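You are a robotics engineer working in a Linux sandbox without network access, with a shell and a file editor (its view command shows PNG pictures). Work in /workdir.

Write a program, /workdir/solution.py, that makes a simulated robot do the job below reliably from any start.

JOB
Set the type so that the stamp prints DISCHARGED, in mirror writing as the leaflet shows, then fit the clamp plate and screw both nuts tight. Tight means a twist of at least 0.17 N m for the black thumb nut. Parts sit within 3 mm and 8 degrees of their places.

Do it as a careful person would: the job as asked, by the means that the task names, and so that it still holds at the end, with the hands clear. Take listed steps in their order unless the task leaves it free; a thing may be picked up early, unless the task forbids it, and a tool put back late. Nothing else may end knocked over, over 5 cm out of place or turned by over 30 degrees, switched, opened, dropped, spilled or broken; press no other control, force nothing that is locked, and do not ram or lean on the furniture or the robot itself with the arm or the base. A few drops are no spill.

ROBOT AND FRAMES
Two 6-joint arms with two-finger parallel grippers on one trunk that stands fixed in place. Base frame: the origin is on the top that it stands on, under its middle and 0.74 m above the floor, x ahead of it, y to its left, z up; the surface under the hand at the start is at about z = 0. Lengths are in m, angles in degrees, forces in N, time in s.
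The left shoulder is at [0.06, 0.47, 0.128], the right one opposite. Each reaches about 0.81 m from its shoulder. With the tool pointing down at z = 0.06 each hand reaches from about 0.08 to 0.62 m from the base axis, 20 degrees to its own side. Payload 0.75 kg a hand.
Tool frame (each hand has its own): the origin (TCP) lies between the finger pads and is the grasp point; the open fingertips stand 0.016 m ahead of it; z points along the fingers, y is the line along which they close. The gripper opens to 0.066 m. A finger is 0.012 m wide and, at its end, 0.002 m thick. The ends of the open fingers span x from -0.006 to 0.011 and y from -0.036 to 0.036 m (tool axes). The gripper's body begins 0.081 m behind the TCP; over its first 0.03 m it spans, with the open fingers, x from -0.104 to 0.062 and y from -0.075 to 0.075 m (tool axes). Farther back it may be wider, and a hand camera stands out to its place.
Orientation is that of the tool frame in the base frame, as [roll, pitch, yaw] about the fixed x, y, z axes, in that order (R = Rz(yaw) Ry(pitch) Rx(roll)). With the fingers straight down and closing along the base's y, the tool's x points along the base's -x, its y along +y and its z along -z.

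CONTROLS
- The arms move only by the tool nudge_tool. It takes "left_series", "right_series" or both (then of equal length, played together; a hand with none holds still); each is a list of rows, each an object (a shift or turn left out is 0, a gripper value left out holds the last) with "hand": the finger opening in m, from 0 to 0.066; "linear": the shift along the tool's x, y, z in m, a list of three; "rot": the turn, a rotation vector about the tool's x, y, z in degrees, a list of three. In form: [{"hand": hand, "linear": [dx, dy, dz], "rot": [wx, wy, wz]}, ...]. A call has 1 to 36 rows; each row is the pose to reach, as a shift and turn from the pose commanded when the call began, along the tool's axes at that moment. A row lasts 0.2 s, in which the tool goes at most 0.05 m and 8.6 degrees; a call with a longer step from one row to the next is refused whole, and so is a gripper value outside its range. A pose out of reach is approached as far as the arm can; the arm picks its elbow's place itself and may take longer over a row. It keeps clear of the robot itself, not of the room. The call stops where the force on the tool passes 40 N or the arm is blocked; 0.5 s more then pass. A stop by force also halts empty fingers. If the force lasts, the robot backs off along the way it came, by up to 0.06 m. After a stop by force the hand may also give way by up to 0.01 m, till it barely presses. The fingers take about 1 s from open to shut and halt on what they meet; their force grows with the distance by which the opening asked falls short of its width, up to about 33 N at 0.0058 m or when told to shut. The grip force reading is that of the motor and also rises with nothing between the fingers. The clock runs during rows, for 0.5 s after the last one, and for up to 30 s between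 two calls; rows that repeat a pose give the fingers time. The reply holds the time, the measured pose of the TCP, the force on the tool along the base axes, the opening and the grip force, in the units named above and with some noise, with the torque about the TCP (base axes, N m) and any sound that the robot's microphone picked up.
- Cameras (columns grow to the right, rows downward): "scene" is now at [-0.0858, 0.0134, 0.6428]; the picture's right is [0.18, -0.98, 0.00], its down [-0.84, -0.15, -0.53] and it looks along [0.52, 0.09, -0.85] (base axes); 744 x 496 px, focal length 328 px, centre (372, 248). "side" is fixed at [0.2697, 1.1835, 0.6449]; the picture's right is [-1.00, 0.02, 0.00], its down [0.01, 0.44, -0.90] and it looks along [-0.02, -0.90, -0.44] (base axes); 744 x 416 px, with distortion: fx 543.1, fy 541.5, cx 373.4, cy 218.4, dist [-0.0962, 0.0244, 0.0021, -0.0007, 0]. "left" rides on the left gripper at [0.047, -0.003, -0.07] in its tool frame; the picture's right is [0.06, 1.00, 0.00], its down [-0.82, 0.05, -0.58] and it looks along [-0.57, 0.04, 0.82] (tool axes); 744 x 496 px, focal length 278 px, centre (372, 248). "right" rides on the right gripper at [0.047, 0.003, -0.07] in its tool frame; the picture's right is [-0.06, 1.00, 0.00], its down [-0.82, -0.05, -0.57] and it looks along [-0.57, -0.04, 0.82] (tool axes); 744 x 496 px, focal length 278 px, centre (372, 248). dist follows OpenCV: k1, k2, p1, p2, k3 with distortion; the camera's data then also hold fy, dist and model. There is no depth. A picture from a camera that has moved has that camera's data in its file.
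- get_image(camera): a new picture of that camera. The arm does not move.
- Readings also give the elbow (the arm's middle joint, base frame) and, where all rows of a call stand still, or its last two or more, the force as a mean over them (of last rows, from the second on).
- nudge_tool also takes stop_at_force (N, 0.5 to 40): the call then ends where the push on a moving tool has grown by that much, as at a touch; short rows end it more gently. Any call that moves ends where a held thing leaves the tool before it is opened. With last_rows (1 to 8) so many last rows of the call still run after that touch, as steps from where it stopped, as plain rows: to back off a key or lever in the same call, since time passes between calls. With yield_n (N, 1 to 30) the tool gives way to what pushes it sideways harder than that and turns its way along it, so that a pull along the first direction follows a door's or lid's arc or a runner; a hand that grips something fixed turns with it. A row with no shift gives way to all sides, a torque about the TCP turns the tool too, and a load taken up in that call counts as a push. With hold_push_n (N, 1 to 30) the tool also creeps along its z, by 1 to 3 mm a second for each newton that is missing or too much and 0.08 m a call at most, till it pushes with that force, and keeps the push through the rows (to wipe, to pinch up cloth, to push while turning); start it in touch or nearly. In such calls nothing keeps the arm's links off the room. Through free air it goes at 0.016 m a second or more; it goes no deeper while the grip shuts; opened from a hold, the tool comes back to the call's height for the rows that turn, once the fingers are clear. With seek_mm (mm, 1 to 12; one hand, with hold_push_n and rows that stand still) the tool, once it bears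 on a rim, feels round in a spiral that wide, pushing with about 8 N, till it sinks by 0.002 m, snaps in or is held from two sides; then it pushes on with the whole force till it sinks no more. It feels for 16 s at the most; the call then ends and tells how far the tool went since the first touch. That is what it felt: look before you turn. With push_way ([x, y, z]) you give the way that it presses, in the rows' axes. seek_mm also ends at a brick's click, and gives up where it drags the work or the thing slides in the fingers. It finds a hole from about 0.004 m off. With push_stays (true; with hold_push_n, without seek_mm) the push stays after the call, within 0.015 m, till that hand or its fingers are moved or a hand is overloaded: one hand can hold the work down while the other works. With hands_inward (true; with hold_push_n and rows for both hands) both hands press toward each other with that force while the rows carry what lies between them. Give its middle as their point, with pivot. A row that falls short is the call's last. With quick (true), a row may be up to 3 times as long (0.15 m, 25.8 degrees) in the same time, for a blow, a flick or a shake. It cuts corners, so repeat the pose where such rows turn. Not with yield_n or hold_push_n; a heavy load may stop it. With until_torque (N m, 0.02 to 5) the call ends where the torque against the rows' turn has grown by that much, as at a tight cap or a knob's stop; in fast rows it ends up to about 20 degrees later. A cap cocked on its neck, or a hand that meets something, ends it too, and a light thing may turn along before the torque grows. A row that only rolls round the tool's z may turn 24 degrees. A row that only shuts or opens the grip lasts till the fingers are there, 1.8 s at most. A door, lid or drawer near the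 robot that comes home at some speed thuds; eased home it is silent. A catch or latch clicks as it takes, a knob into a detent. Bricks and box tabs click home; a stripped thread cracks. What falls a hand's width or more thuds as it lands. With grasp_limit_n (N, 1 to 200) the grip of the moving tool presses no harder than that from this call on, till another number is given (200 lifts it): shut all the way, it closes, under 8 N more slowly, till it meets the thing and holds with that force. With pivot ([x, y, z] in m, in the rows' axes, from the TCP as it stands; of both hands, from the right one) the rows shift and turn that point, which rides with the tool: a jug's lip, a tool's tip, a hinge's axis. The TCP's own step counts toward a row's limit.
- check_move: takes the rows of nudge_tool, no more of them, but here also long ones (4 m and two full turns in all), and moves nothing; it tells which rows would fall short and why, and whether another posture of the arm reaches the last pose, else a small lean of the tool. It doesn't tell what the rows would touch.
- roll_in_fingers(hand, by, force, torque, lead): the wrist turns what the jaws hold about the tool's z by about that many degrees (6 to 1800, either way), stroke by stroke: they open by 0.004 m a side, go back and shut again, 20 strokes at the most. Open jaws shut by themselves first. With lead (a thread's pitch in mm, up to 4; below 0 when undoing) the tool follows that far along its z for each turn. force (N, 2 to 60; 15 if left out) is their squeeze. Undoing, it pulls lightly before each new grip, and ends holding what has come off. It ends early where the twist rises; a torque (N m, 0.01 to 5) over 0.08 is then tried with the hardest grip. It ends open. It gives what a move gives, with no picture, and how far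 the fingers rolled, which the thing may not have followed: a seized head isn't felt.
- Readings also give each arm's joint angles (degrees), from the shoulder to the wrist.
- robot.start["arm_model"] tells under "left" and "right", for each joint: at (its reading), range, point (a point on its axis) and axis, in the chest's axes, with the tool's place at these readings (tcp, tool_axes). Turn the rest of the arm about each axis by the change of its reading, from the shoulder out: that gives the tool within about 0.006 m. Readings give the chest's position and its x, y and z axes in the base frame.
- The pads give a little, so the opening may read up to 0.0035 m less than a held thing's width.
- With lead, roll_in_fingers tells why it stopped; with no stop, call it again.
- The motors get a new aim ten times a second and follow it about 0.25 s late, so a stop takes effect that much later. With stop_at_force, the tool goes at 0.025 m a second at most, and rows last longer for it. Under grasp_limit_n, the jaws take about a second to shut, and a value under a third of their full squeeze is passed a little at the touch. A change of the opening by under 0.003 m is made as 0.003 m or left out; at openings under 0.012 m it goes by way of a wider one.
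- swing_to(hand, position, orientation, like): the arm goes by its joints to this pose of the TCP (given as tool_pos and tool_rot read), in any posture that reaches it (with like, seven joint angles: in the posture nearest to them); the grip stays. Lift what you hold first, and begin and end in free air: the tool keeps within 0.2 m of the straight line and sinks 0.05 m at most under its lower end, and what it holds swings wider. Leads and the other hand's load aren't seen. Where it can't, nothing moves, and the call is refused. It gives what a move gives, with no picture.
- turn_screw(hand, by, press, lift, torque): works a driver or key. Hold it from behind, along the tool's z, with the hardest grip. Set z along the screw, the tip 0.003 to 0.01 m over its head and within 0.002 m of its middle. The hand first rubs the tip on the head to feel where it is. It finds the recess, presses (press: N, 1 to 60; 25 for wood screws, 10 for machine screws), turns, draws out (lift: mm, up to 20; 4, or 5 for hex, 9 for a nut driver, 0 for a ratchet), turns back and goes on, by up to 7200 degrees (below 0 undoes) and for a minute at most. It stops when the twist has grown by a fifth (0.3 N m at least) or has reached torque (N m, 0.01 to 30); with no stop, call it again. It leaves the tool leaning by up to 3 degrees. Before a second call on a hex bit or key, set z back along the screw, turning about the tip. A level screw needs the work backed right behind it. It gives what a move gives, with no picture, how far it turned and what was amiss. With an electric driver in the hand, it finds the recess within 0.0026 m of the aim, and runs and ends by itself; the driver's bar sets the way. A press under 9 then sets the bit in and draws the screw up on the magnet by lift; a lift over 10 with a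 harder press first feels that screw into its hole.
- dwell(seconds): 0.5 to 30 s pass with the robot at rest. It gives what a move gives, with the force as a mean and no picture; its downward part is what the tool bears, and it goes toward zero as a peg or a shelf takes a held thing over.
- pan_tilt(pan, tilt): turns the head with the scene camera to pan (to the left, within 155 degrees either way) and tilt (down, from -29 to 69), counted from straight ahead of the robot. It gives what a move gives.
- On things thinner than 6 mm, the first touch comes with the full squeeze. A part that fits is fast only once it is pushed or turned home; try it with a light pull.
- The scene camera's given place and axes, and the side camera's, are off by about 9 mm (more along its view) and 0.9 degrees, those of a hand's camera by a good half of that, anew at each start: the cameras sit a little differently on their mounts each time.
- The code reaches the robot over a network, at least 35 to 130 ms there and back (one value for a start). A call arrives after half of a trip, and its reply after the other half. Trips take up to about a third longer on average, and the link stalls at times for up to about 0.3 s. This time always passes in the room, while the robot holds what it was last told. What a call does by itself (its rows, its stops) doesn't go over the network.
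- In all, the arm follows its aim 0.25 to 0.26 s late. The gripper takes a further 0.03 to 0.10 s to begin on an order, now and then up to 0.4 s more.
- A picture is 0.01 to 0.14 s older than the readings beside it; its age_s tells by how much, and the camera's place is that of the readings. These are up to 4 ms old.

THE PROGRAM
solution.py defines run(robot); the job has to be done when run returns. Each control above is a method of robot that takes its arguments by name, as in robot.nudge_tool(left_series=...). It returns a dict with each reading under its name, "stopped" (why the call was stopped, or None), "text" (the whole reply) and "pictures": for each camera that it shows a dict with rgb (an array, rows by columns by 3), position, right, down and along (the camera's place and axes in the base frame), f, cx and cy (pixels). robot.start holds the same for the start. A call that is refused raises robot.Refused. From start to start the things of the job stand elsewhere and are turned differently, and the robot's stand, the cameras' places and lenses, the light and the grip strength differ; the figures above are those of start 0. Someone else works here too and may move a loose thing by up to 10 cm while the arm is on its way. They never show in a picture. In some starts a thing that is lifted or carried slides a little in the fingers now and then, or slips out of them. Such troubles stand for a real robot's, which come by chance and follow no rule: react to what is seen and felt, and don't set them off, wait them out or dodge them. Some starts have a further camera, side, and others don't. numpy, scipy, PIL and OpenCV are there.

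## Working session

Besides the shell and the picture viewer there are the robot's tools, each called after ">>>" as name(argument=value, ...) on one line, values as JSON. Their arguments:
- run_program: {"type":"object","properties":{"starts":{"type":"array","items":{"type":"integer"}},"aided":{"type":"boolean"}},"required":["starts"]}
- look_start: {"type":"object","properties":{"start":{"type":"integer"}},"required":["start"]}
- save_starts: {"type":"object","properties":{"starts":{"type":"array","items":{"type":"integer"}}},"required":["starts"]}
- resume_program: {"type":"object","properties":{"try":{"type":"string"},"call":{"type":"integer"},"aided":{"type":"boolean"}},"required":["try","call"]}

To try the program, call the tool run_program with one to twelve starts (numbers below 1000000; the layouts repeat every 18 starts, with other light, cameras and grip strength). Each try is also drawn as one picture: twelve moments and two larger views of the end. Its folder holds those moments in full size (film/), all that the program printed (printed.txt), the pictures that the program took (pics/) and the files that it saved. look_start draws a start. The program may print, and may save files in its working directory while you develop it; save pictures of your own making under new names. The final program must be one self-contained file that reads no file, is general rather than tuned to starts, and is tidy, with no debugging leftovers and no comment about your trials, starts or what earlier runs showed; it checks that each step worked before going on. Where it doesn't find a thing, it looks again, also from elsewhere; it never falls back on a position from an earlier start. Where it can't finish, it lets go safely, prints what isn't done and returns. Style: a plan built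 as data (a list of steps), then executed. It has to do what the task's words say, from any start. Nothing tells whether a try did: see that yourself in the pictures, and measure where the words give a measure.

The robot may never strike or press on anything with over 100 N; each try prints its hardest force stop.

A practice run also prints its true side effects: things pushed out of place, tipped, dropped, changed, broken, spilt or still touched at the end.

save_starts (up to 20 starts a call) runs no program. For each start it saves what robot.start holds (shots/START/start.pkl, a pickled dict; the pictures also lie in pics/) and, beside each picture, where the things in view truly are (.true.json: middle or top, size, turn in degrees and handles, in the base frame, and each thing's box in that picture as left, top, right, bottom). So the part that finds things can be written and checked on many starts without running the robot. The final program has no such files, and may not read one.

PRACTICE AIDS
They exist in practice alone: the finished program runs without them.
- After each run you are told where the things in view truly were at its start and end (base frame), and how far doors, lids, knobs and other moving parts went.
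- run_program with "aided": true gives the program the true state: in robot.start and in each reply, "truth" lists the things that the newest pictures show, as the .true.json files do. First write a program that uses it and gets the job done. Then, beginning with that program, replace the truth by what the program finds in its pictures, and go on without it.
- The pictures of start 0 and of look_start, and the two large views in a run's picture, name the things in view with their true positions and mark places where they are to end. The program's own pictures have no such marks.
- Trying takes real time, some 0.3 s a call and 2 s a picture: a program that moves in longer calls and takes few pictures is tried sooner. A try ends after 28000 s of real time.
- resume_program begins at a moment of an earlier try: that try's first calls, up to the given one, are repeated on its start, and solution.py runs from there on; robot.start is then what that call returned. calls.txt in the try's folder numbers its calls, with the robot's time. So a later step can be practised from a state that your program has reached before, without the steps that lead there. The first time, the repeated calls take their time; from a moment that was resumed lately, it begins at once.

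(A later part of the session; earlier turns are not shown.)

```bash
cd /workdir && wc -l parts/*.py src/*.py && cat parts/a_geometry.py parts/b_vision.py
```

```text
    98 parts/a_geometry.py
   261 parts/b_vision.py
   380 parts/c_arm.py
   283 parts/d_find.py
   109 parts/e_grips.py
   508 parts/f_job.py
    39 parts/g_run.py
    45 src/arm0.py
   146 src/dev.py
    37 src/kin0.py
  1678 src/stamp.py
   144 src/vis0.py
     3 src/wrapper.py
  3731 total
"""Sets the stamp's type to DISCHARGED, fits the clamp plate and screws both nuts tight.

Lengths are in mm. Poses are 4 x 4 matrices in the board frame: its origin lies on the table under the
middle of the holder, x points to the leaflet, y along the holder to the robot's left, z up.
The arms' readings are some degrees off, so each arm first calibrates itself against the board's edges
with its own camera. Every loose part is then found, taken and placed by what the hand cameras show.
"""
import copy
import functools
import itertools

import cv2
import numpy as np
from numpy.linalg import inv, norm
from scipy.spatial.transform import Rotation

WORD = "DISCHARGED"
SIDES = ("left", "right")

BOARD_TOP = 10.0
BOARD_X, BOARD_Y = (-115.0, 155.0), 330.0
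POCKETS = [(x, s * y) for x in (45, -55) for y in (180, 235, 290) for s in (1, -1)]
SLOT_PITCH, SLOT_FLOOR, SLOT_RIM = 13.48, 72.0, 80.2
STUD_Y, COLLAR_TOP, PLATE_TOP, STUD_TOP = 98.0, 81.2, 86.2, 95.0
FINGER_TIP = 15.25
DOWN = np.diag([-1.0, 1.0, -1.0, 1.0])


class Failed(Exception):
    """A step, or one attempt at it, did not work."""


# ---------------------------------------------------------------- poses

def shift(x=0.0, y=0.0, z=0.0):
    pose = np.eye(4)
    pose[:3, 3] = x, y, z
    return pose


def exp6(twist):
    """The pose for a shift and a rotation vector."""
    pose = shift(*twist[:3])
    pose[:3, :3] = cv2.Rodrigues(np.array(twist[3:], float))[0]
    return pose


def log6(pose):
    return np.r_[pose[:3, 3], Rotation.from_matrix(pose[:3, :3]).as_rotvec()]


def turn(x=0.0, y=0.0, z=0.0):
    """The pose for a rotation vector in degrees."""
    return exp6(np.radians([0, 0, 0, x, y, z]))


def hanging(x, y, z, yaw=0.0, pitch=0.0):
    """A tool pose with the fingers down. At yaw 0 the camera is on the robot's side, at -90 on its left."""
    return shift(x, y, z) @ turn(z=yaw) @ DOWN @ turn(y=pitch)


def frame(origin, axes):
    pose = shift(*origin)
    pose[:3, :3] = Rotation.from_matrix(np.transpose(axes)).as_matrix()
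    return pose


def apply(pose, points):
    return np.asarray(points, float) @ pose[:3, :3].T + pose[:3, 3]


def skew(v):
    return np.array([[0, -v[2], v[1]], [v[2], 0, -v[0]], [-v[1], v[0], 0]])


def adjoint(pose):
    """Carries a twist from the pose's own frame into the frame that it is given in."""
    carry = np.kron(np.eye(2), pose[:3, :3])
    carry[:3, 3:] = skew(pose[:3, 3]) @ pose[:3, :3]
    return carry


def spread(mm, degrees):
    """A covariance of twists from standard deviations, one for all three axes or one for each."""
    return np.diag(np.r_[np.ones(3) * mm, np.ones(3) * np.radians(degrees)] ** 2)


def heading(pose, axis=0):
    return np.degrees(np.arctan2(pose[1, axis], pose[0, axis]))


def lean(pose):
    """The angle in degrees between the pose's z and the vertical."""
    return np.degrees(np.arccos(np.clip(pose[2, 2], -1, 1)))


def wrap(degrees, period=360):
    return (degrees + period / 2) % period - period / 2


# ---------------------------------------------------------------- edge models and pictures

def box(x, y, z, paint=1):
    return [min(x), min(y), min(z), max(x), max(y), max(z), paint]


def line(start, end, count):
    """Sample points and their tangents along a straight edge."""
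    start, end = np.array(start, float), np.array(end, float)
    points = start + (end - start) * (np.arange(count)[:, None] + 0.5) / count
    return np.c_[points, np.tile((end - start) / norm(end - start), (count, 1))]


def ring(x, y, z, radius, count=12):
    angle = np.arange(count) * 2 * np.pi / count
    cos, sin = np.cos(angle), np.sin(angle)
    return np.c_[x + radius * cos, y + radius * sin, z + 0 * cos, -sin, cos, 0 * cos]


def hidden(boxes, eye, points):
    """Which of the points lie behind one of the boxes."""
    ray = eye - points
    ray = np.where(abs(ray) < 1e-6, 1e-6, ray)[:, None]
    near = (boxes[:, :3] + 0.05 - points[:, None]) / ray
    far = (boxes[:, 3:6] - 0.05 - points[:, None]) / ray
    enter, leave = np.minimum(near, far).max(2), np.maximum(near, far).min(2)
    return ((enter < leave) & (leave > 0) & (enter < 1)).any(1)


class Solid:
    """A thing made of boxes, with sample points on its creases, its paint borders and further curves."""

    def __init__(self, boxes, curves=(), step=3.0):
        self.boxes = np.array(boxes, float).reshape(-1, 7)
        samples = np.vstack([self.creases(step), *curves])
        self.points, self.tangents = samples[:, :3], samples[:, 3:]

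    def creases(self, step):
        samples = [np.zeros((0, 6))]
        for corners, axis, i, j in itertools.product(self.boxes, range(3), (0, 3), (0, 3)):
            start = np.roll([corners[axis], corners[(axis + 1) % 3 + i], corners[(axis + 2) % 3 + j]], axis)
            length = corners[axis + 3] - corners[axis]
            if length > 1.3 * step:
                count = int(length / (step if length < 200 else 2 * step))
                samples.append(line(start, start + np.eye(3)[axis] * length, count))
        samples = np.vstack(samples)
        u, v = (0.3 * np.roll(samples[:, 3:], k, 1) for k in (1, 2))
        around = [samples[:, None, :3] + (a * u + b * v)[:, None] for a in (1, -1) for b in (1, -1)]
        paints = np.sort([(((p > self.boxes[:, :3]) & (p < self.boxes[:, 3:6])).all(2) * self.boxes[:, 6])
                          .max(1, initial=0) for p in around], 0)
        filled = (paints > 0).sum(0)
        samples = samples[(filled % 2 == 1) | ((filled == 2) & (paints[2] != paints[3]))]
        return samples[np.unique(np.round(samples[:, :3] / 0.8), axis=0, return_index=True)[1]]


def holder_boxes():
    return ([box((-20.7, 20.7), (-111.8, 111.8), (56, 66), 3), box((-18.8, 18.8), (-109.7, 109.7), (66, 71.8), 5)]
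            + [box((s * 11.8, s * 15.6), (-70, 70), (71.8, SLOT_RIM), 4) for s in (1, -1)]
            + [box((-11.8, 11.8), k * SLOT_PITCH + np.array([-0.65, 0.65]), (71.8, 79.8), 6) for k in range(-5, 6)])


def board_boxes():
    boxes = [box(BOARD_X, (-BOARD_Y, BOARD_Y), (0, 9.9)), box((-107.5, 147.5), (-322.5, 322.5), (9, BOARD_TOP), 2)]
    for (x, y), s in itertools.product(POCKETS, (1, -1)):
        boxes += [box((x + s * 11.9, x + s * 14.6), (y - 9.1, y + 9.1), (10, 13)),
                  box((x - 11.9, x + 11.9), (y + s * 6.4, y + s * 9.1), (10, 13))]
    for s in (1, -1):
        boxes += [box((-29.8, 29.8), (s * 73.2, s * 116.7), (10, 56)),
                  box((-21.7, 21.7), (s * 112.7, s * 116.7), (56, 63.7)),
                  box((21.7, 29.8), (s * 73.2, s * 116.7), (56, 63.7)),
                  box((-21.7, -29.8), (s * 73.2, s * 116.7), (56, 63.7))]
    return boxes


def finger_solid(opening):
    """The outline of both fingers as their own camera sees it, in the tool frame."""
    edges = (((9.64, 4.01, 10), (14.05, 13.78, -12), 12), ((8, 0, FINGER_TIP), (-1, 0, FINGER_TIP), 8),
             ((-3.11, 0.49, 10), (-23.13, 6.07, -45), 20))
    return Solid([], [line(*((x, s * (y + opening / 2), z) for x, y, z in ends), count)
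                      for *ends, count in edges for s in (1, -1)])


STUD_RINGS = [ring(0, s * STUD_Y, z, r) for s in (1, -1) for z, r in ((COLLAR_TOP, 7.9), (STUD_TOP, 2))]
HOLDER = Solid(holder_boxes(), STUD_RINGS, step=2)
BOARD = Solid(board_boxes() + holder_boxes(), STUD_RINGS)
FINGER_SHADE = [(8.6, 0, FINGER_TIP), (9, 1.7, FINGER_TIP), (16.3, 19, -23.5), (16.5, 30, -28), (17, 160, -28),
                (-60, 160, -70), (-36, 6, -70), (-23, 5.5, -45), (-1.2, 0, FINGER_TIP)]


class View:
    """A picture with its camera's pose."""

    def __init__(self, rgb, focal, pose):
        self.rgb, self.focal, self.pose = rgb, focal, pose
        self.size = np.array(rgb.shape[1::-1])
        self.free = np.ones(rgb.shape[:2], np.uint8)
        smooth = cv2.GaussianBlur(rgb.astype(np.float32), (0, 0), 0.7)
        vivid = 2 * smooth - smooth.mean(2, keepdims=True)
        self.gradient = [cv2.Sobel(vivid, -1, 1 - k, k, ksize=1) / 2 for k in (0, 1)]
        self.edge_maps, self.layers = {}, None

    def project(self, points):
        return self.pixels(apply(inv(self.pose), points))

    def pixels(self, local):
        return local[..., :2] / np.maximum(local[..., 2:], 1) * self.focal + (self.size - 1) / 2

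    def on_level(self, pixel, z):
        """The point at height z that a pixel shows."""
        ray = self.pose[:3, :3] @ np.r_[pixel - (self.size - 1) / 2, self.focal]
        return self.pose[:3, 3] + ray * (z - self.pose[2, 3]) / min(ray[2], -1e-3)

    def shows(self, pixels):
        inside = ((pixels > 4) & (pixels < self.size - 5)).all(-1)
        column, row = np.moveaxis(np.clip(pixels, 0, self.size - 1).astype(int), -1, 0)
        return inside & (self.free[row, column] > 0)

    def cover(self, outline, margin=4):
        """Leaves the polygon out of all later measurements."""
        corners = [np.round(outline).astype(np.int32)]
        cv2.fillPoly(self.free, corners, 0)
        cv2.polylines(self.free, corners, True, 0, 2 * margin)

    def without(self, parts):
        """This view with the parts left out."""
        view = copy.copy(self)
        view.free = self.free.copy()
        for part in parts:
            if (apply(inv(self.pose), part.corners)[:, 2] > 5).all():
                view.cover(cv2.convexHull(np.float32(self.project(part.corners)))[:, 0], 3)
        return view

    def edges(self, solid, pose):
        """The solid's visible edge samples: their points, pixels and normals in the picture."""
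        to_camera = inv(self.pose) @ pose
        local = apply(to_camera, solid.points)
        pixels = self.pixels(local)
        along = self.pixels(local + solid.tangents @ to_camera[:3, :3].T) - pixels
        length = norm(along, axis=1)
        keep = np.flatnonzero((local[:, 2] > 20) & self.shows(pixels) & (length * local[:, 2] > 0.3 * self.focal))
        keep = keep[~hidden(solid.boxes, inv(to_camera)[:3, 3], solid.points[keep])]
        normals = along[keep, ::-1] / length[keep, None] * (1, -1)
        cells = np.round(np.c_[pixels[keep] / 2, abs(normals[:, 0]) * 1.5]) @ (4096, 4, 1)
        apart = np.unique(cells, return_index=True)[1]
        return solid.points[keep[apart]], pixels[keep[apart]], normals[apart]

    def peaks(self, pixels, normals, reach):
        """Offsets and weights of the strongest edges that cross each normal."""
        step = 0.5 if reach < 8 else 1.0
        offsets = np.arange(-reach, reach + 0.01, step)
        tangents = normals[:, ::-1] * (-1, 1)
        grid = (pixels[:, None, None] + offsets[:, None, None] * normals[:, None, None]
                + np.arange(-2, 3)[:, None] * tangents[:, None, None]).astype(np.float32)
        gx, gy = (cv2.remap(g, grid.reshape(len(pixels), -1, 2), None, cv2.INTER_LINEAR)
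                  .reshape(len(pixels), -1, 5, 3).mean(2) for g in self.gradient)
        across, along = (np.sqrt(((gx * d[:, :1, None] + gy * d[:, 1:, None]) ** 2).mean(2))
                         for d in (normals, tangents))
        before, here, after = across[:, :-2], across[:, 1:-1], across[:, 2:]
        strength = np.maximum(here - 1.5 * along[:, 1:-1], 0) * ((here > before) & (here >= after))
        place = offsets[1:-1] + step / 2 * (before - after) / np.minimum(before - 2 * here + after, -1e-6)
        best = np.argsort(-strength, 1)[:, :4]
        strength, place = (np.take_along_axis(a, best, 1) for a in (strength, place))
        weight = strength ** 2 / (strength ** 2 + 36) * np.sqrt(strength / (strength[:, :1] + 1e-6))
        return np.where(strength > 0, place, 0), weight

    def edge_map(self, blur):
        """How much of an edge there is near each pixel, for eight directions."""
        if blur not in self.edge_maps:
            gx, gy = self.gradient
            xx, xy, yy = (gx * gx).mean(2), (gx * gy).mean(2), (gy * gy).mean(2)
            maps = []
            for angle in np.arange(8) * np.pi / 8:
                cos, sin = np.float32([np.cos(angle), np.sin(angle)])
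                across = np.maximum(xx * cos * cos + 2 * xy * cos * sin + yy * sin * sin, 0)
                edge = np.maximum(np.sqrt(across) - 1.5 * np.sqrt(np.maximum(xx + yy - across, 0)), 0) ** 2
                edge = edge / (edge + 36) * self.free
                maps.append(cv2.GaussianBlur(edge, (0, 0), blur) - cv2.GaussianBlur(edge, (0, 0), 4 * blur))
            self.edge_maps[blur] = np.array(maps)
        return self.edge_maps[blur]


def scan(solid, view, pose, moves, blur=2):
    """The best of the poses move @ pose by the edges under the solid's outline, with its score."""
    points, _, normals = view.edges(solid, pose)
    if len(points) < 10:
        return -1.0, pose
    some = slice(None, None, 1 + len(points) // 300)
    direction = np.round(np.arctan2(normals[some, 1], normals[some, 0]) / np.pi * 8).astype(int) % 8
    to_camera = (inv(view.pose) @ moves @ pose).astype(np.float32)
    local = points[some].astype(np.float32) @ to_camera[:, :3, :3].transpose(0, 2, 1) + to_camera[:, None, :3, 3]
    pixels = np.clip(view.pixels(local) + 0.5, 0, view.size - 1).astype(int)
    scores = view.edge_map(blur)[direction, pixels[..., 1], pixels[..., 0]].mean(1)
    return scores.max(), moves[scores.argmax()] @ pose


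def shifts(*ranges):
    """All shifts of a grid, as an array of poses."""
    grid = np.stack(np.meshgrid(*ranges), -1).reshape(-1, 3)
    moves = np.tile(np.eye(4), (len(grid), 1, 1))
    moves[:, :3, 3] = grid
    return moves


WIDE = ((16, 6), (12, 4), (8, 3), (4, 1.5), (3, 0.8), (3, 0.6))
NEAR, FINE = WIDE[2:], WIDE[3:]


def fit(sightings, pose, covariance, stages=NEAR, expected=None):
    """Moves a pose till the edges of each (solid, view) lie on those in the picture.

    Gives the pose, the share of edges that were found, and the information that the pictures hold on it.
    """
    expected = pose if expected is None else expected
    prior = inv(covariance)
    for reach, sigma in stages:
        rows = []
        for solid, view in sightings:
            points, pixels, normals = view.edges(solid, pose)
            if len(points):
                to_camera = inv(view.pose) @ pose
                local = apply(to_camera, points)
                slope = np.c_[normals, -(normals * local[:, :2]).sum(1) / local[:, 2]] * view.focal / local[:, 2:]
                slope = slope @ to_camera[:3, :3]
                rows.append((np.c_[slope, np.cross(points, slope)], *view.peaks(pixels, normals, reach)))
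        if sum(len(row[0]) for row in rows) < 10:
            return pose, 0.0, np.zeros((6, 6))
        jacobian, places, weights = (np.vstack(column) for column in zip(*rows))
        twist, pull = np.zeros(6), prior @ log6(inv(pose) @ expected)
        for _ in range(8):
            match = weights * np.exp(-0.5 * ((places - (jacobian @ twist)[:, None]) / sigma) ** 2)
            match /= match.sum(1, keepdims=True) + 0.15
            found, trust = match.sum(1), 0.1 / sigma ** 2
            information = trust * jacobian.T @ (jacobian * found[:, None])
            twist = np.linalg.solve(information + prior, trust * jacobian.T @ (match * places).sum(1) + pull)
        pose = pose @ exp6(twist)
    return pose, found.mean(), information


def lock_board(view):
    """Finds the board in a hand camera's picture whose pose may be several degrees off."""
    def about_camera(move):
        return view.pose @ move @ inv(view.pose)

    angles = np.arange(-9, 9.1, 0.5)
    moves = about_camera(np.array([turn(x, y) for x in angles for y in angles]))
    guesses = [scan(BOARD, view, about_camera(shift(z=z) @ turn(z=roll)), moves)
               for roll in range(-6, 7, 2) for z in (-18, 0, 18)]
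    guesses.sort(key=lambda guess: -guess[0])
    return max((fit([(BOARD, view)], guess, spread(40, 6), WIDE) for _, guess in guesses[:4]), key=lambda f: f[1])


def board_in_scene(picture):
    """The board's pose in the robot's base frame from the scene camera, with its score."""
    camera = frame(1000 * np.array(picture["position"]), [picture[k] for k in ("right", "down", "along")])
    view = View(picture["rgb"], picture["f"], camera)
    moves = shifts(np.arange(-150, 151, 5), np.arange(-150, 151, 5), 0)
    guesses = [scan(BOARD, view, shift(260, 20) @ turn(z=yaw), moves) for yaw in range(-24, 25, 2)]
    guesses.sort(key=lambda guess: -guess[0])
    return max((fit([(BOARD, view)], guess, spread(10, 1)) for _, guess in guesses[:3]), key=lambda f: f[1])[:2]
```

```bash
cd /workdir && cat parts/c_arm.py
```

```text
# ---------------------------------------------------------------- one arm

JOINTS = [0, 1, 3, 4, 5, 6]
CAMERA_NOISE = spread((0.4, 0.4, 0.6), (0.2, 0.2, 0.12))
JOINT_NOISE = np.radians([0.12, 0.2, 0.2, 0.15, 0.15, 0.2])
TRAVEL_Z = 150.0


class Arm:
    """An arm with its camera. The true tool pose is base @ chain(readings + offsets)."""

    def __init__(self, robot, side):
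        self.robot, self.side = robot, side
        model, chest = robot.start["arm_model"][side], np.array(robot.start["chest position"])
        self.rest = np.radians(model["at"])[JOINTS]
        self.limits = np.radians(model["range"])[JOINTS].T
        self.pivots = 1000 * (np.array(model["point"])[JOINTS] + chest)
        self.axes = np.array([axis / norm(axis) for axis in np.array(model["axis"])[JOINTS]])
        self.rest_pose = frame(1000 * (model["tcp"] + chest), model["tool_axes"])
        self.base, self.offsets = np.eye(4), np.zeros(6)
        self.handedness = np.sign(self.chain(self.rest)[1][5, 5])
        self.read(robot.start)
        picture = robot.start["pictures"][side]
        camera = frame(1000 * np.array(picture["position"]), [picture[k] for k in ("right", "down", "along")])
        self.mount = inv(self.chain(self.q)[0]) @ camera
        self.mount_prior = self.mount, inv(spread(6, 0.7))
        self.base_prior = self.base
        self.sightings, self.finger_sightings = [], []
        self.lag, self.known_reach = np.zeros((2, 6)), {}
        self.lose_command()

    # kinematics

    def chain(self, q):
        """The tool pose for these joint angles, and each joint's twist in the tool frame."""
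        pose, twists = np.eye(4), []
        for axis, pivot, angle in zip(self.axes, self.pivots, q - self.rest):
            direction = pose[:3, :3] @ axis
            twists.append(np.r_[skew(apply(pose, pivot)) @ direction, direction])
            joint = exp6(np.r_[0, 0, 0, axis * angle])
            joint[:3, 3] = pivot - joint[:3, :3] @ pivot
            pose = pose @ joint
        pose = pose @ self.rest_pose
        return pose, adjoint(inv(pose)) @ np.transpose(twists)

    def unchain(self, pose, q):
        """The joint angles near q for a tool pose, or None."""
        for _ in range(25):
            reached, jacobian = self.chain(q)
            step = np.linalg.lstsq(jacobian, log6(inv(reached) @ pose), rcond=None)[0]
            q = q + step * min(1.0, 0.4 / (abs(step).max() + 1e-12))
            if abs(step).max() < 1e-5:
                return q
        return None

    def tool_at(self, q):
        return self.base @ self.chain(q + self.offsets)[0]

    @property
    def tool(self):
        return self.tool_at(self.q)

    @property
    def shoulder(self):
        return apply(self.base, self.pivots[1])

    def solve(self, pose, margin=4.0):
        """The joint readings for a tool pose with the elbow up and bent, or None."""
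        local = inv(self.base) @ pose
        way = local[:3, 3] - 200 * local[:3, 2] - self.pivots[1]
        if norm(way) > 598:
            return None
        seed = np.array([np.arctan2(way[1], way[0]) * self.axes[0, 2], 0.3, 1.4, 0, 1.3, 0])
        seed[5] = log6(inv(self.chain(seed)[0]) @ local)[5] * self.handedness
        q = self.unchain(local, seed)
        if q is None:
            return None
        q = wrap(q - self.offsets, 2 * np.pi)
        inside = (q > self.limits[0] + np.radians(margin)) & (q < self.limits[1] - np.radians(margin))
        return q if inside.all() and abs(q[3]) < 1.9 and q[4] > 0.2 else None

    # moving

    def read(self, reply):
        def reading(name):
            return np.array(reply[f"{self.side}_{name}"], float)

        pose = shift(*1000 * reading("tool_pos"))
        pose[:3, :3] = Rotation.from_euler("xyz", reading("tool_rot"), degrees=True).as_matrix()
        angles = np.radians(reading("joint angles"))[JOINTS]
        finer = self.unchain(pose, angles)
        self.q = finer if finer is not None and abs(finer - angles).max() < 0.01 else angles
        self.opening = 1000 * float(reading("gripper_width"))
        self.force = self.base[:3, :3] @ reading("wrist_force")
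        self.reply = reply
        return reply

    def aim_for(self, q, ways=0):
        """The command that brings the joints to q against weight and friction, each moving up (1) or down (-1)."""
        reach = norm((self.chain(q)[0][:3, 3] - self.pivots[1])[:2]) / 1000
        hang = np.radians([0, 2.3 * reach - 0.1, 0.55, 0, 0, 0]) + self.lag.mean(0)
        friction = np.radians([0.3, 0.1 + 1.4 * reach, 0.5, 0.18, 0.2, 0.38]) + (self.lag[0] - self.lag[1]) / 2
        return np.clip(q - hang + ways * np.maximum(friction, 0), self.limits[0] + 0.01, self.limits[1] - 0.01)

    def synchronise(self):
        """Commands the last aim outright, in free air, so that the rows' origin is known."""
        orientation = Rotation.from_matrix(self.command[:3, :3]).as_euler("xyz", degrees=True)
        try:
            self.read(self.robot.swing_to(hand=self.side, position=(self.command[:3, 3] / 1000).tolist(),
                                          orientation=orientation.tolist(),
                                          like=np.insert(np.degrees(self.aim), 2, 0).tolist()))
            self.adrift = False
        except self.robot.Refused:
            pass

    def lose_command(self):
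        """Guesses the commanded pose after a call in which the robot chose it."""
        self.aim = self.aim_for(self.q)
        self.command, self.adrift = self.chain(self.aim)[0], True

    def rows(self, aims):
        rows, last = [], np.zeros(3)
        for aim in aims:
            step = log6(inv(self.command) @ self.chain(aim)[0])
            other_way = step[3:] * (1 - 2 * np.pi / (norm(step[3:]) + 1e-9))
            last = min(step[3:], other_way, key=lambda rotation: norm(rotation - last))
            rows.append({"linear": (step[:3] / 1000).tolist(), "rot": np.degrees(last).tolist()})
        return rows

    def play(self, aims, opening=None, **options):
        """Sends joint commands as rows. Gives why the robot stopped, or None."""
        for first in range(0, len(aims), 36):
            rows = self.rows(aims[first:first + 36])
            if opening is not None:
                rows[0]["hand"] = float(np.clip(opening, 0, 66)) / 1000
            stopped = self.read(self.robot.nudge_tool(**{f"{self.side}_series": rows}, **options))["stopped"]
            self.aim = aims[first:first + 36][-1]
            self.command = self.chain(self.aim)[0]
            if stopped or "hold_push_n" in options:
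                self.lose_command()
                return stopped
        return None

    def path(self, start, end, step):
        """Joint readings from start to end, the tool going evenly in height and in distance from the shoulder."""
        first, last = self.tool_at(start), self.tool_at(end)
        ends = np.array([first[:3, 3], last[:3, 3]]) - self.shoulder
        radii = norm(ends[:, :2], axis=1)
        bearings = np.unwrap(np.arctan2(ends[:, 1], ends[:, 0]))
        length = norm([np.diff(radii), np.diff(ends[:, 2]), np.diff(bearings) * radii.max()])
        rotation = log6(inv(first) @ last) * (0, 0, 0, 1, 1, 1)
        direct = norm(rotation) < 1.4 and abs(end - start)[5] < 2.6
        swing = norm(rotation) if direct else abs(end - start)[[0, 3, 5]].sum()
        count = int(max(length / step, swing / np.radians(min(step, 6)))) + 1
        readings = [start]
        for share in np.arange(1, count + 1) / count:
            q = start + (end - start) * share
            radius, bearing, height = (np.interp(share, (0, 1), v) for v in (radii, bearings, ends[:, 2]))
            pose = first @ exp6(rotation * share) if direct else self.tool_at(q)
            pose[:3, 3] = self.shoulder + (radius * np.cos(bearing), radius * np.sin(bearing), height)
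            exact = self.unchain(inv(self.base) @ pose, readings[-1] + self.offsets)
            readings.append(q if exact is None else exact - self.offsets)
        return readings[1:]

    def follow(self, readings, opening=None, **options):
        """Leads the joints through these readings, each commanded ahead by its friction."""
        aims = [self.aim_for(q, np.clip((q - before) * len(readings) / np.radians(0.08), -1, 1))
                for before, q in zip([self.q] + readings, readings)]
        if opening is not None:
            aims += aims[-1:] * (2 + int(abs(opening - self.opening) / 12) - len(aims))
        return self.play(aims, opening, **options)

    def route(self, poses, step):
        readings = [self.q]
        for pose in poses:
            q = self.solve(pose, margin=-1)
            if q is None:
                raise Failed(f"a pose is out of the {self.side} arm's reach")
            readings += self.path(readings[-1], q, step)
        return readings[1:]

    def move(self, *poses, step=25.0, opening=None):
        """Moves through free air, through each of the poses."""
        readings = [self.q] + self.route(poses, step)
        stopped = self.follow(readings[1:], opening)
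        if stopped or norm(self.tool[:3, 3] - poses[-1][:3, 3]) > 20:
            self.lose_command()
            raise Failed(f"the {self.side} arm did not get through: {stopped}")
        if self.adrift:
            self.synchronise()
        else:
            self.learn_lag(readings[-1], readings[-1] - readings[-2], 0.15)

    def learn_lag(self, goal, change, rate):
        """Follows load and friction by where the joints came to rest, on their way down and on their way up."""
        share = np.array([change < 0, change > 0]) + 0.4 * np.array([change > 0, change < 0])
        self.lag += rate * share * (abs(change) > 2e-4) * np.clip(self.q - goal, -0.02, 0.02)

    def lower(self, pose, step=3.0, force=14):
        """Moves slowly to a pose at which something may be touched. Gives how far above it the tool is."""
        self.follow(self.route([pose], step), stop_at_force=force)
        return self.tool[2, 3] - pose[2, 3]

    def sink(self, z):
        """Lowers the tool to this height straight from where it has come to rest. Gives how far above it the tool is."""
        return self.lower(shift(z=z - self.tool[2, 3]) @ self.tool, step=2)

    def touch(self, z):
        """Lowers the tool till what it holds bears on something at about this height. Gives how far above it that is."""
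        pose = shift(z=z - self.tool[2, 3]) @ self.tool
        for depth in (1, 2.5, 4, 5.5, 7):
            if self.lower(shift(z=-depth) @ pose, step=2, force=10) > 1.5 or self.adrift or self.force[2] > 4.5:
                break
        return self.tool[2, 3] - z

    def seek(self, width, push):
        """Feels round in a spiral, pushing down, till the held part sinks."""
        down = inv(self.base @ self.command)[:3, :3] @ (0, 0, -1)
        self.play([self.aim] * 3, hold_push_n=push, seek_mm=width, push_way=down.tolist())

    def over(self, pose):
        """A reachable pose above this one, high enough to pass over everything, with the tool hanging straighter."""
        tilt, outward = np.cross(pose[:3, 2], (0, 0, -1)), np.cross(pose[:3, 3] - self.shoulder, (0, 0, 1))
        straighten = tilt / (norm(tilt) + 1e-9) * (180 - lean(pose))
        shares = (1, 0.7, 0.35, 0) if lean(pose) < 155 else (0, 1)
        for stretch, share, roll in itertools.product((0, 8, 16), shares, (0, 12, -12, 30, -30)):
            leaning = turn(*outward / norm(outward) * stretch) @ turn(*straighten * share)
            above = shift(*pose[:2, 3], max(pose[2, 3], TRAVEL_Z)) @ leaning @ shift(*-pose[:3, 3]) @ pose @ turn(z=roll)
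            if self.solve(above, margin=1) is not None:
                return above
        return None

    def clear_of_robot(self, pose):
        """Whether the gripper keeps its distance from the arm's own foot and from the scene camera's post."""
        body = apply(inv(self.base) @ pose, BODY_POINTS)
        from_foot = np.hypot(norm((body - self.pivots[1])[:, :2], axis=1), 2 * np.maximum(body[:, 2] - 90, 0))
        return (from_foot.min() > 94 and norm(body[:, :2], axis=1).min() > 40
                and norm((pose[:3, 3] - self.shoulder)[:2]) > 125)

    def reaches(self, pose):
        """Whether the tool can come down to this pose from above."""
        key = (pose[:3] * (50, 50, 50, 0.5)).round().astype(int).tobytes()
        if key not in self.known_reach:
            self.known_reach[key] = (self.clear_of_robot(pose) and self.solve(pose) is not None
                                     and self.solve(shift(z=55) @ pose, 2) is not None and self.over(pose) is not None)
        return self.known_reach[key]

    def vias(self, pose):
        """The poses by which the tool gets to this one."""
        here = self.tool
        if norm(log6(inv(here) @ pose) * (1, 1, 1, 100, 100, 100)) < 30:
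            return [pose]
        overs = [self.over(end) for end in (here, pose)]
        return [above for above in overs if above is not None] + [pose]

    def travel(self, pose, opening=None):
        self.move(*self.vias(pose), opening=opening)

    def allows(self, *poses):
        """Whether the robot would go there by way of these poses without coming too near itself."""
        readings = self.route(self.vias(poses[0]) + list(poses[1:]), 40)
        rows = self.rows(readings[::-1 - len(readings) // 30][::-1])
        return "every row is in reach" in self.robot.check_move(**{f"{self.side}_series": rows})["text"]

    def settle(self, pose, mm=(0.5, 0.5, 1.0), degrees=1.0, point=(0, 0, 0), tries=8):
        """Brings a point of the tool within these tolerances of where the pose has it, moving few joints."""
        weights = 1 / np.sqrt(np.diag(spread(mm, degrees)))
        goal = pose @ shift(*point)
        for attempt in range(tries + 1):
            error = weights * log6(inv(self.tool @ shift(*point)) @ goal)
            if abs(error).max() < 1 or attempt == tries:
                return abs(error).max() < 1
            jacobian = weights[:, None] * (adjoint(inv(shift(*point))) @ self.chain(self.q + self.offsets)[1])
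            choices = []
            for moving in list(itertools.product((False, True), repeat=6))[1:]:
                part = jacobian * moving
                change = np.linalg.lstsq(part, error, rcond=1e-6)[0]
                choices.append((norm(error - part @ change) ** 2 + 0.2 * norm(part * JOINT_NOISE) ** 2, change))
            change = min(choices, key=lambda choice: choice[0])[1]
            wanted = self.q + change
            if self.play([self.aim_for(wanted, np.sign(np.round(change, 6)))] * 2):
                raise Failed(f"the {self.side} arm was stopped")
            self.learn_lag(wanted, change, 0.3)

    def grip(self, opening, **options):
        """Moves only the fingers."""
        self.play([self.aim] * 4, opening, **options)
        return self.opening

    def roll(self, q):
        """The last joint's angle in degrees, counted about the tool's z."""
        return np.degrees(q[5]) * self.handedness

    def twist(self, roll, step=8.4, **options):
        """Turns the last joint alone to this roll. Gives why the robot stopped, or None."""
        degrees = roll - self.roll(self.q)
        change, count = np.eye(6)[5] * np.radians(degrees) * self.handedness, int(abs(degrees) / step) + 1
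        return self.play([self.aim + change * k / count for k in range(1, count + 1)], **options)

    # looking

    def snap(self):
        picture = self.robot.get_image(camera=self.side)["pictures"][self.side]
        view = View(picture["rgb"], picture["f"], self.tool @ self.mount)
        view.q, view.opening = self.q, self.opening
        return view

    def place(self, view, parts=(), lost=False):
        """Masks the fingers and corrects the view's pose, and the calibration, by the board's edges."""
        tool = self.tool_at(view.q)
        view.pose = tool @ self.mount
        for s in (1, -1):
            view.cover(view.project(apply(tool, (FINGER_SHADE + np.array([0, view.opening / 2, 0])) * (1, s, 1))))
        carry = adjoint(view.pose)
        if lost:
            board, view.score, information = lock_board(view)
        else:
            jacobian = self.camera_jacobian(view.q)[1]
            doubt = carry @ (jacobian @ self.covariance @ jacobian.T + CAMERA_NOISE) @ carry.T
            board, view.score, information = fit([(BOARD, view.without(parts))], np.eye(4), 2 * doubt,
                                                 WIDE if len(self.sightings) < 8 else NEAR)
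        if view.score > 0.5:
            view.pose = inv(board) @ view.pose
            information = inv(inv(carry.T @ information @ carry + 1e-4 * np.eye(6)) + CAMERA_NOISE)
            self.sightings.append((view.q, view.pose, information))
            self.calibrate()
        view.tool = view.pose @ inv(self.mount)
        return view

    def camera_jacobian(self, q):
        """The camera's pose and its twists for changes of the base, the joint offsets and the mount."""
        pose, twists = self.chain(q + self.offsets)
        jacobian = np.c_[adjoint(inv(pose @ self.mount)), adjoint(inv(self.mount)) @ twists, np.eye(6)]
        return self.base @ pose @ self.mount, jacobian

    def calibrate(self):
        """Fits base, joint offsets and camera mount to all camera poses that were measured."""
        prior, self.known_reach = np.zeros((18, 18)), {}
        prior[:6, :6], prior[12:, 12:] = inv(spread((20, 20, 8), (0.7, 0.7, 1.5))), self.mount_prior[1]
        prior[6:12, 6:12] = np.eye(6) / np.radians(2.5) ** 2
        for lenience in (1e6, 1e4, 400, 50, 12, 12) if len(self.sightings) < 10 else (12,):
            total = prior.copy()
            pull = prior @ np.r_[log6(inv(self.base) @ self.base_prior), -self.offsets,
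                                 log6(inv(self.mount) @ self.mount_prior[0])]
            for q, camera, information in self.sightings[:30] + self.sightings[30:][-60:]:
                model, jacobian = self.camera_jacobian(q)
                miss = log6(inv(model) @ camera)
                weighted = jacobian.T @ information / (1 + miss @ information @ miss / lenience)
                total += weighted @ jacobian
                pull += weighted @ miss
            self.covariance = inv(total)
            change = self.covariance @ pull
            self.base, self.mount = self.base @ exp6(change[:6]), self.mount @ exp6(change[12:])
            self.offsets = self.offsets + change[6:12]

    def between_jaws(self, view):
        """The view in the tool frame, with all that lies between the jaws in sight."""
        inner = copy.copy(view)
        inner.pose, inner.free, inner.edge_maps = self.mount, view.free.copy(), {}
        room = list(itertools.product((-14, 14), (-view.opening / 2 - 1.5, view.opening / 2 + 1.5), (-8, 40)))
        cv2.fillConvexPoly(inner.free, cv2.convexHull(inner.project(room).astype(np.int32)), 1)
        return inner

    def see_fingers(self, views):
        """Measures the camera's mount by the fingers' dark outline in pictures with one opening."""
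        brightest = np.max([view.rgb for view in views], 0)
        outline = View(np.minimum(brightest.mean(2, keepdims=True), 130).repeat(3, 2), views[0].focal,
                       self.finger_sightings[0][1].pose if self.finger_sightings else self.mount)
        fingers = finger_solid(views[0].opening)
        self.finger_sightings.append((fingers, outline))
        guess = scan(fingers, outline, np.eye(4), shifts(*[np.arange(-16, 16.1, 1.3)] * 3))[1]
        carry = adjoint(outline.pose)
        tool, score, information = fit(self.finger_sightings, guess, carry @ spread(6, 0.7) @ carry.T,
                                       expected=np.eye(4))
        if score > 0.6:
            self.mount = inv(tool) @ outline.pose
            self.mount_prior = self.mount, carry.T @ information @ carry + inv(spread(6, 0.7))
        return score > 0.6
```

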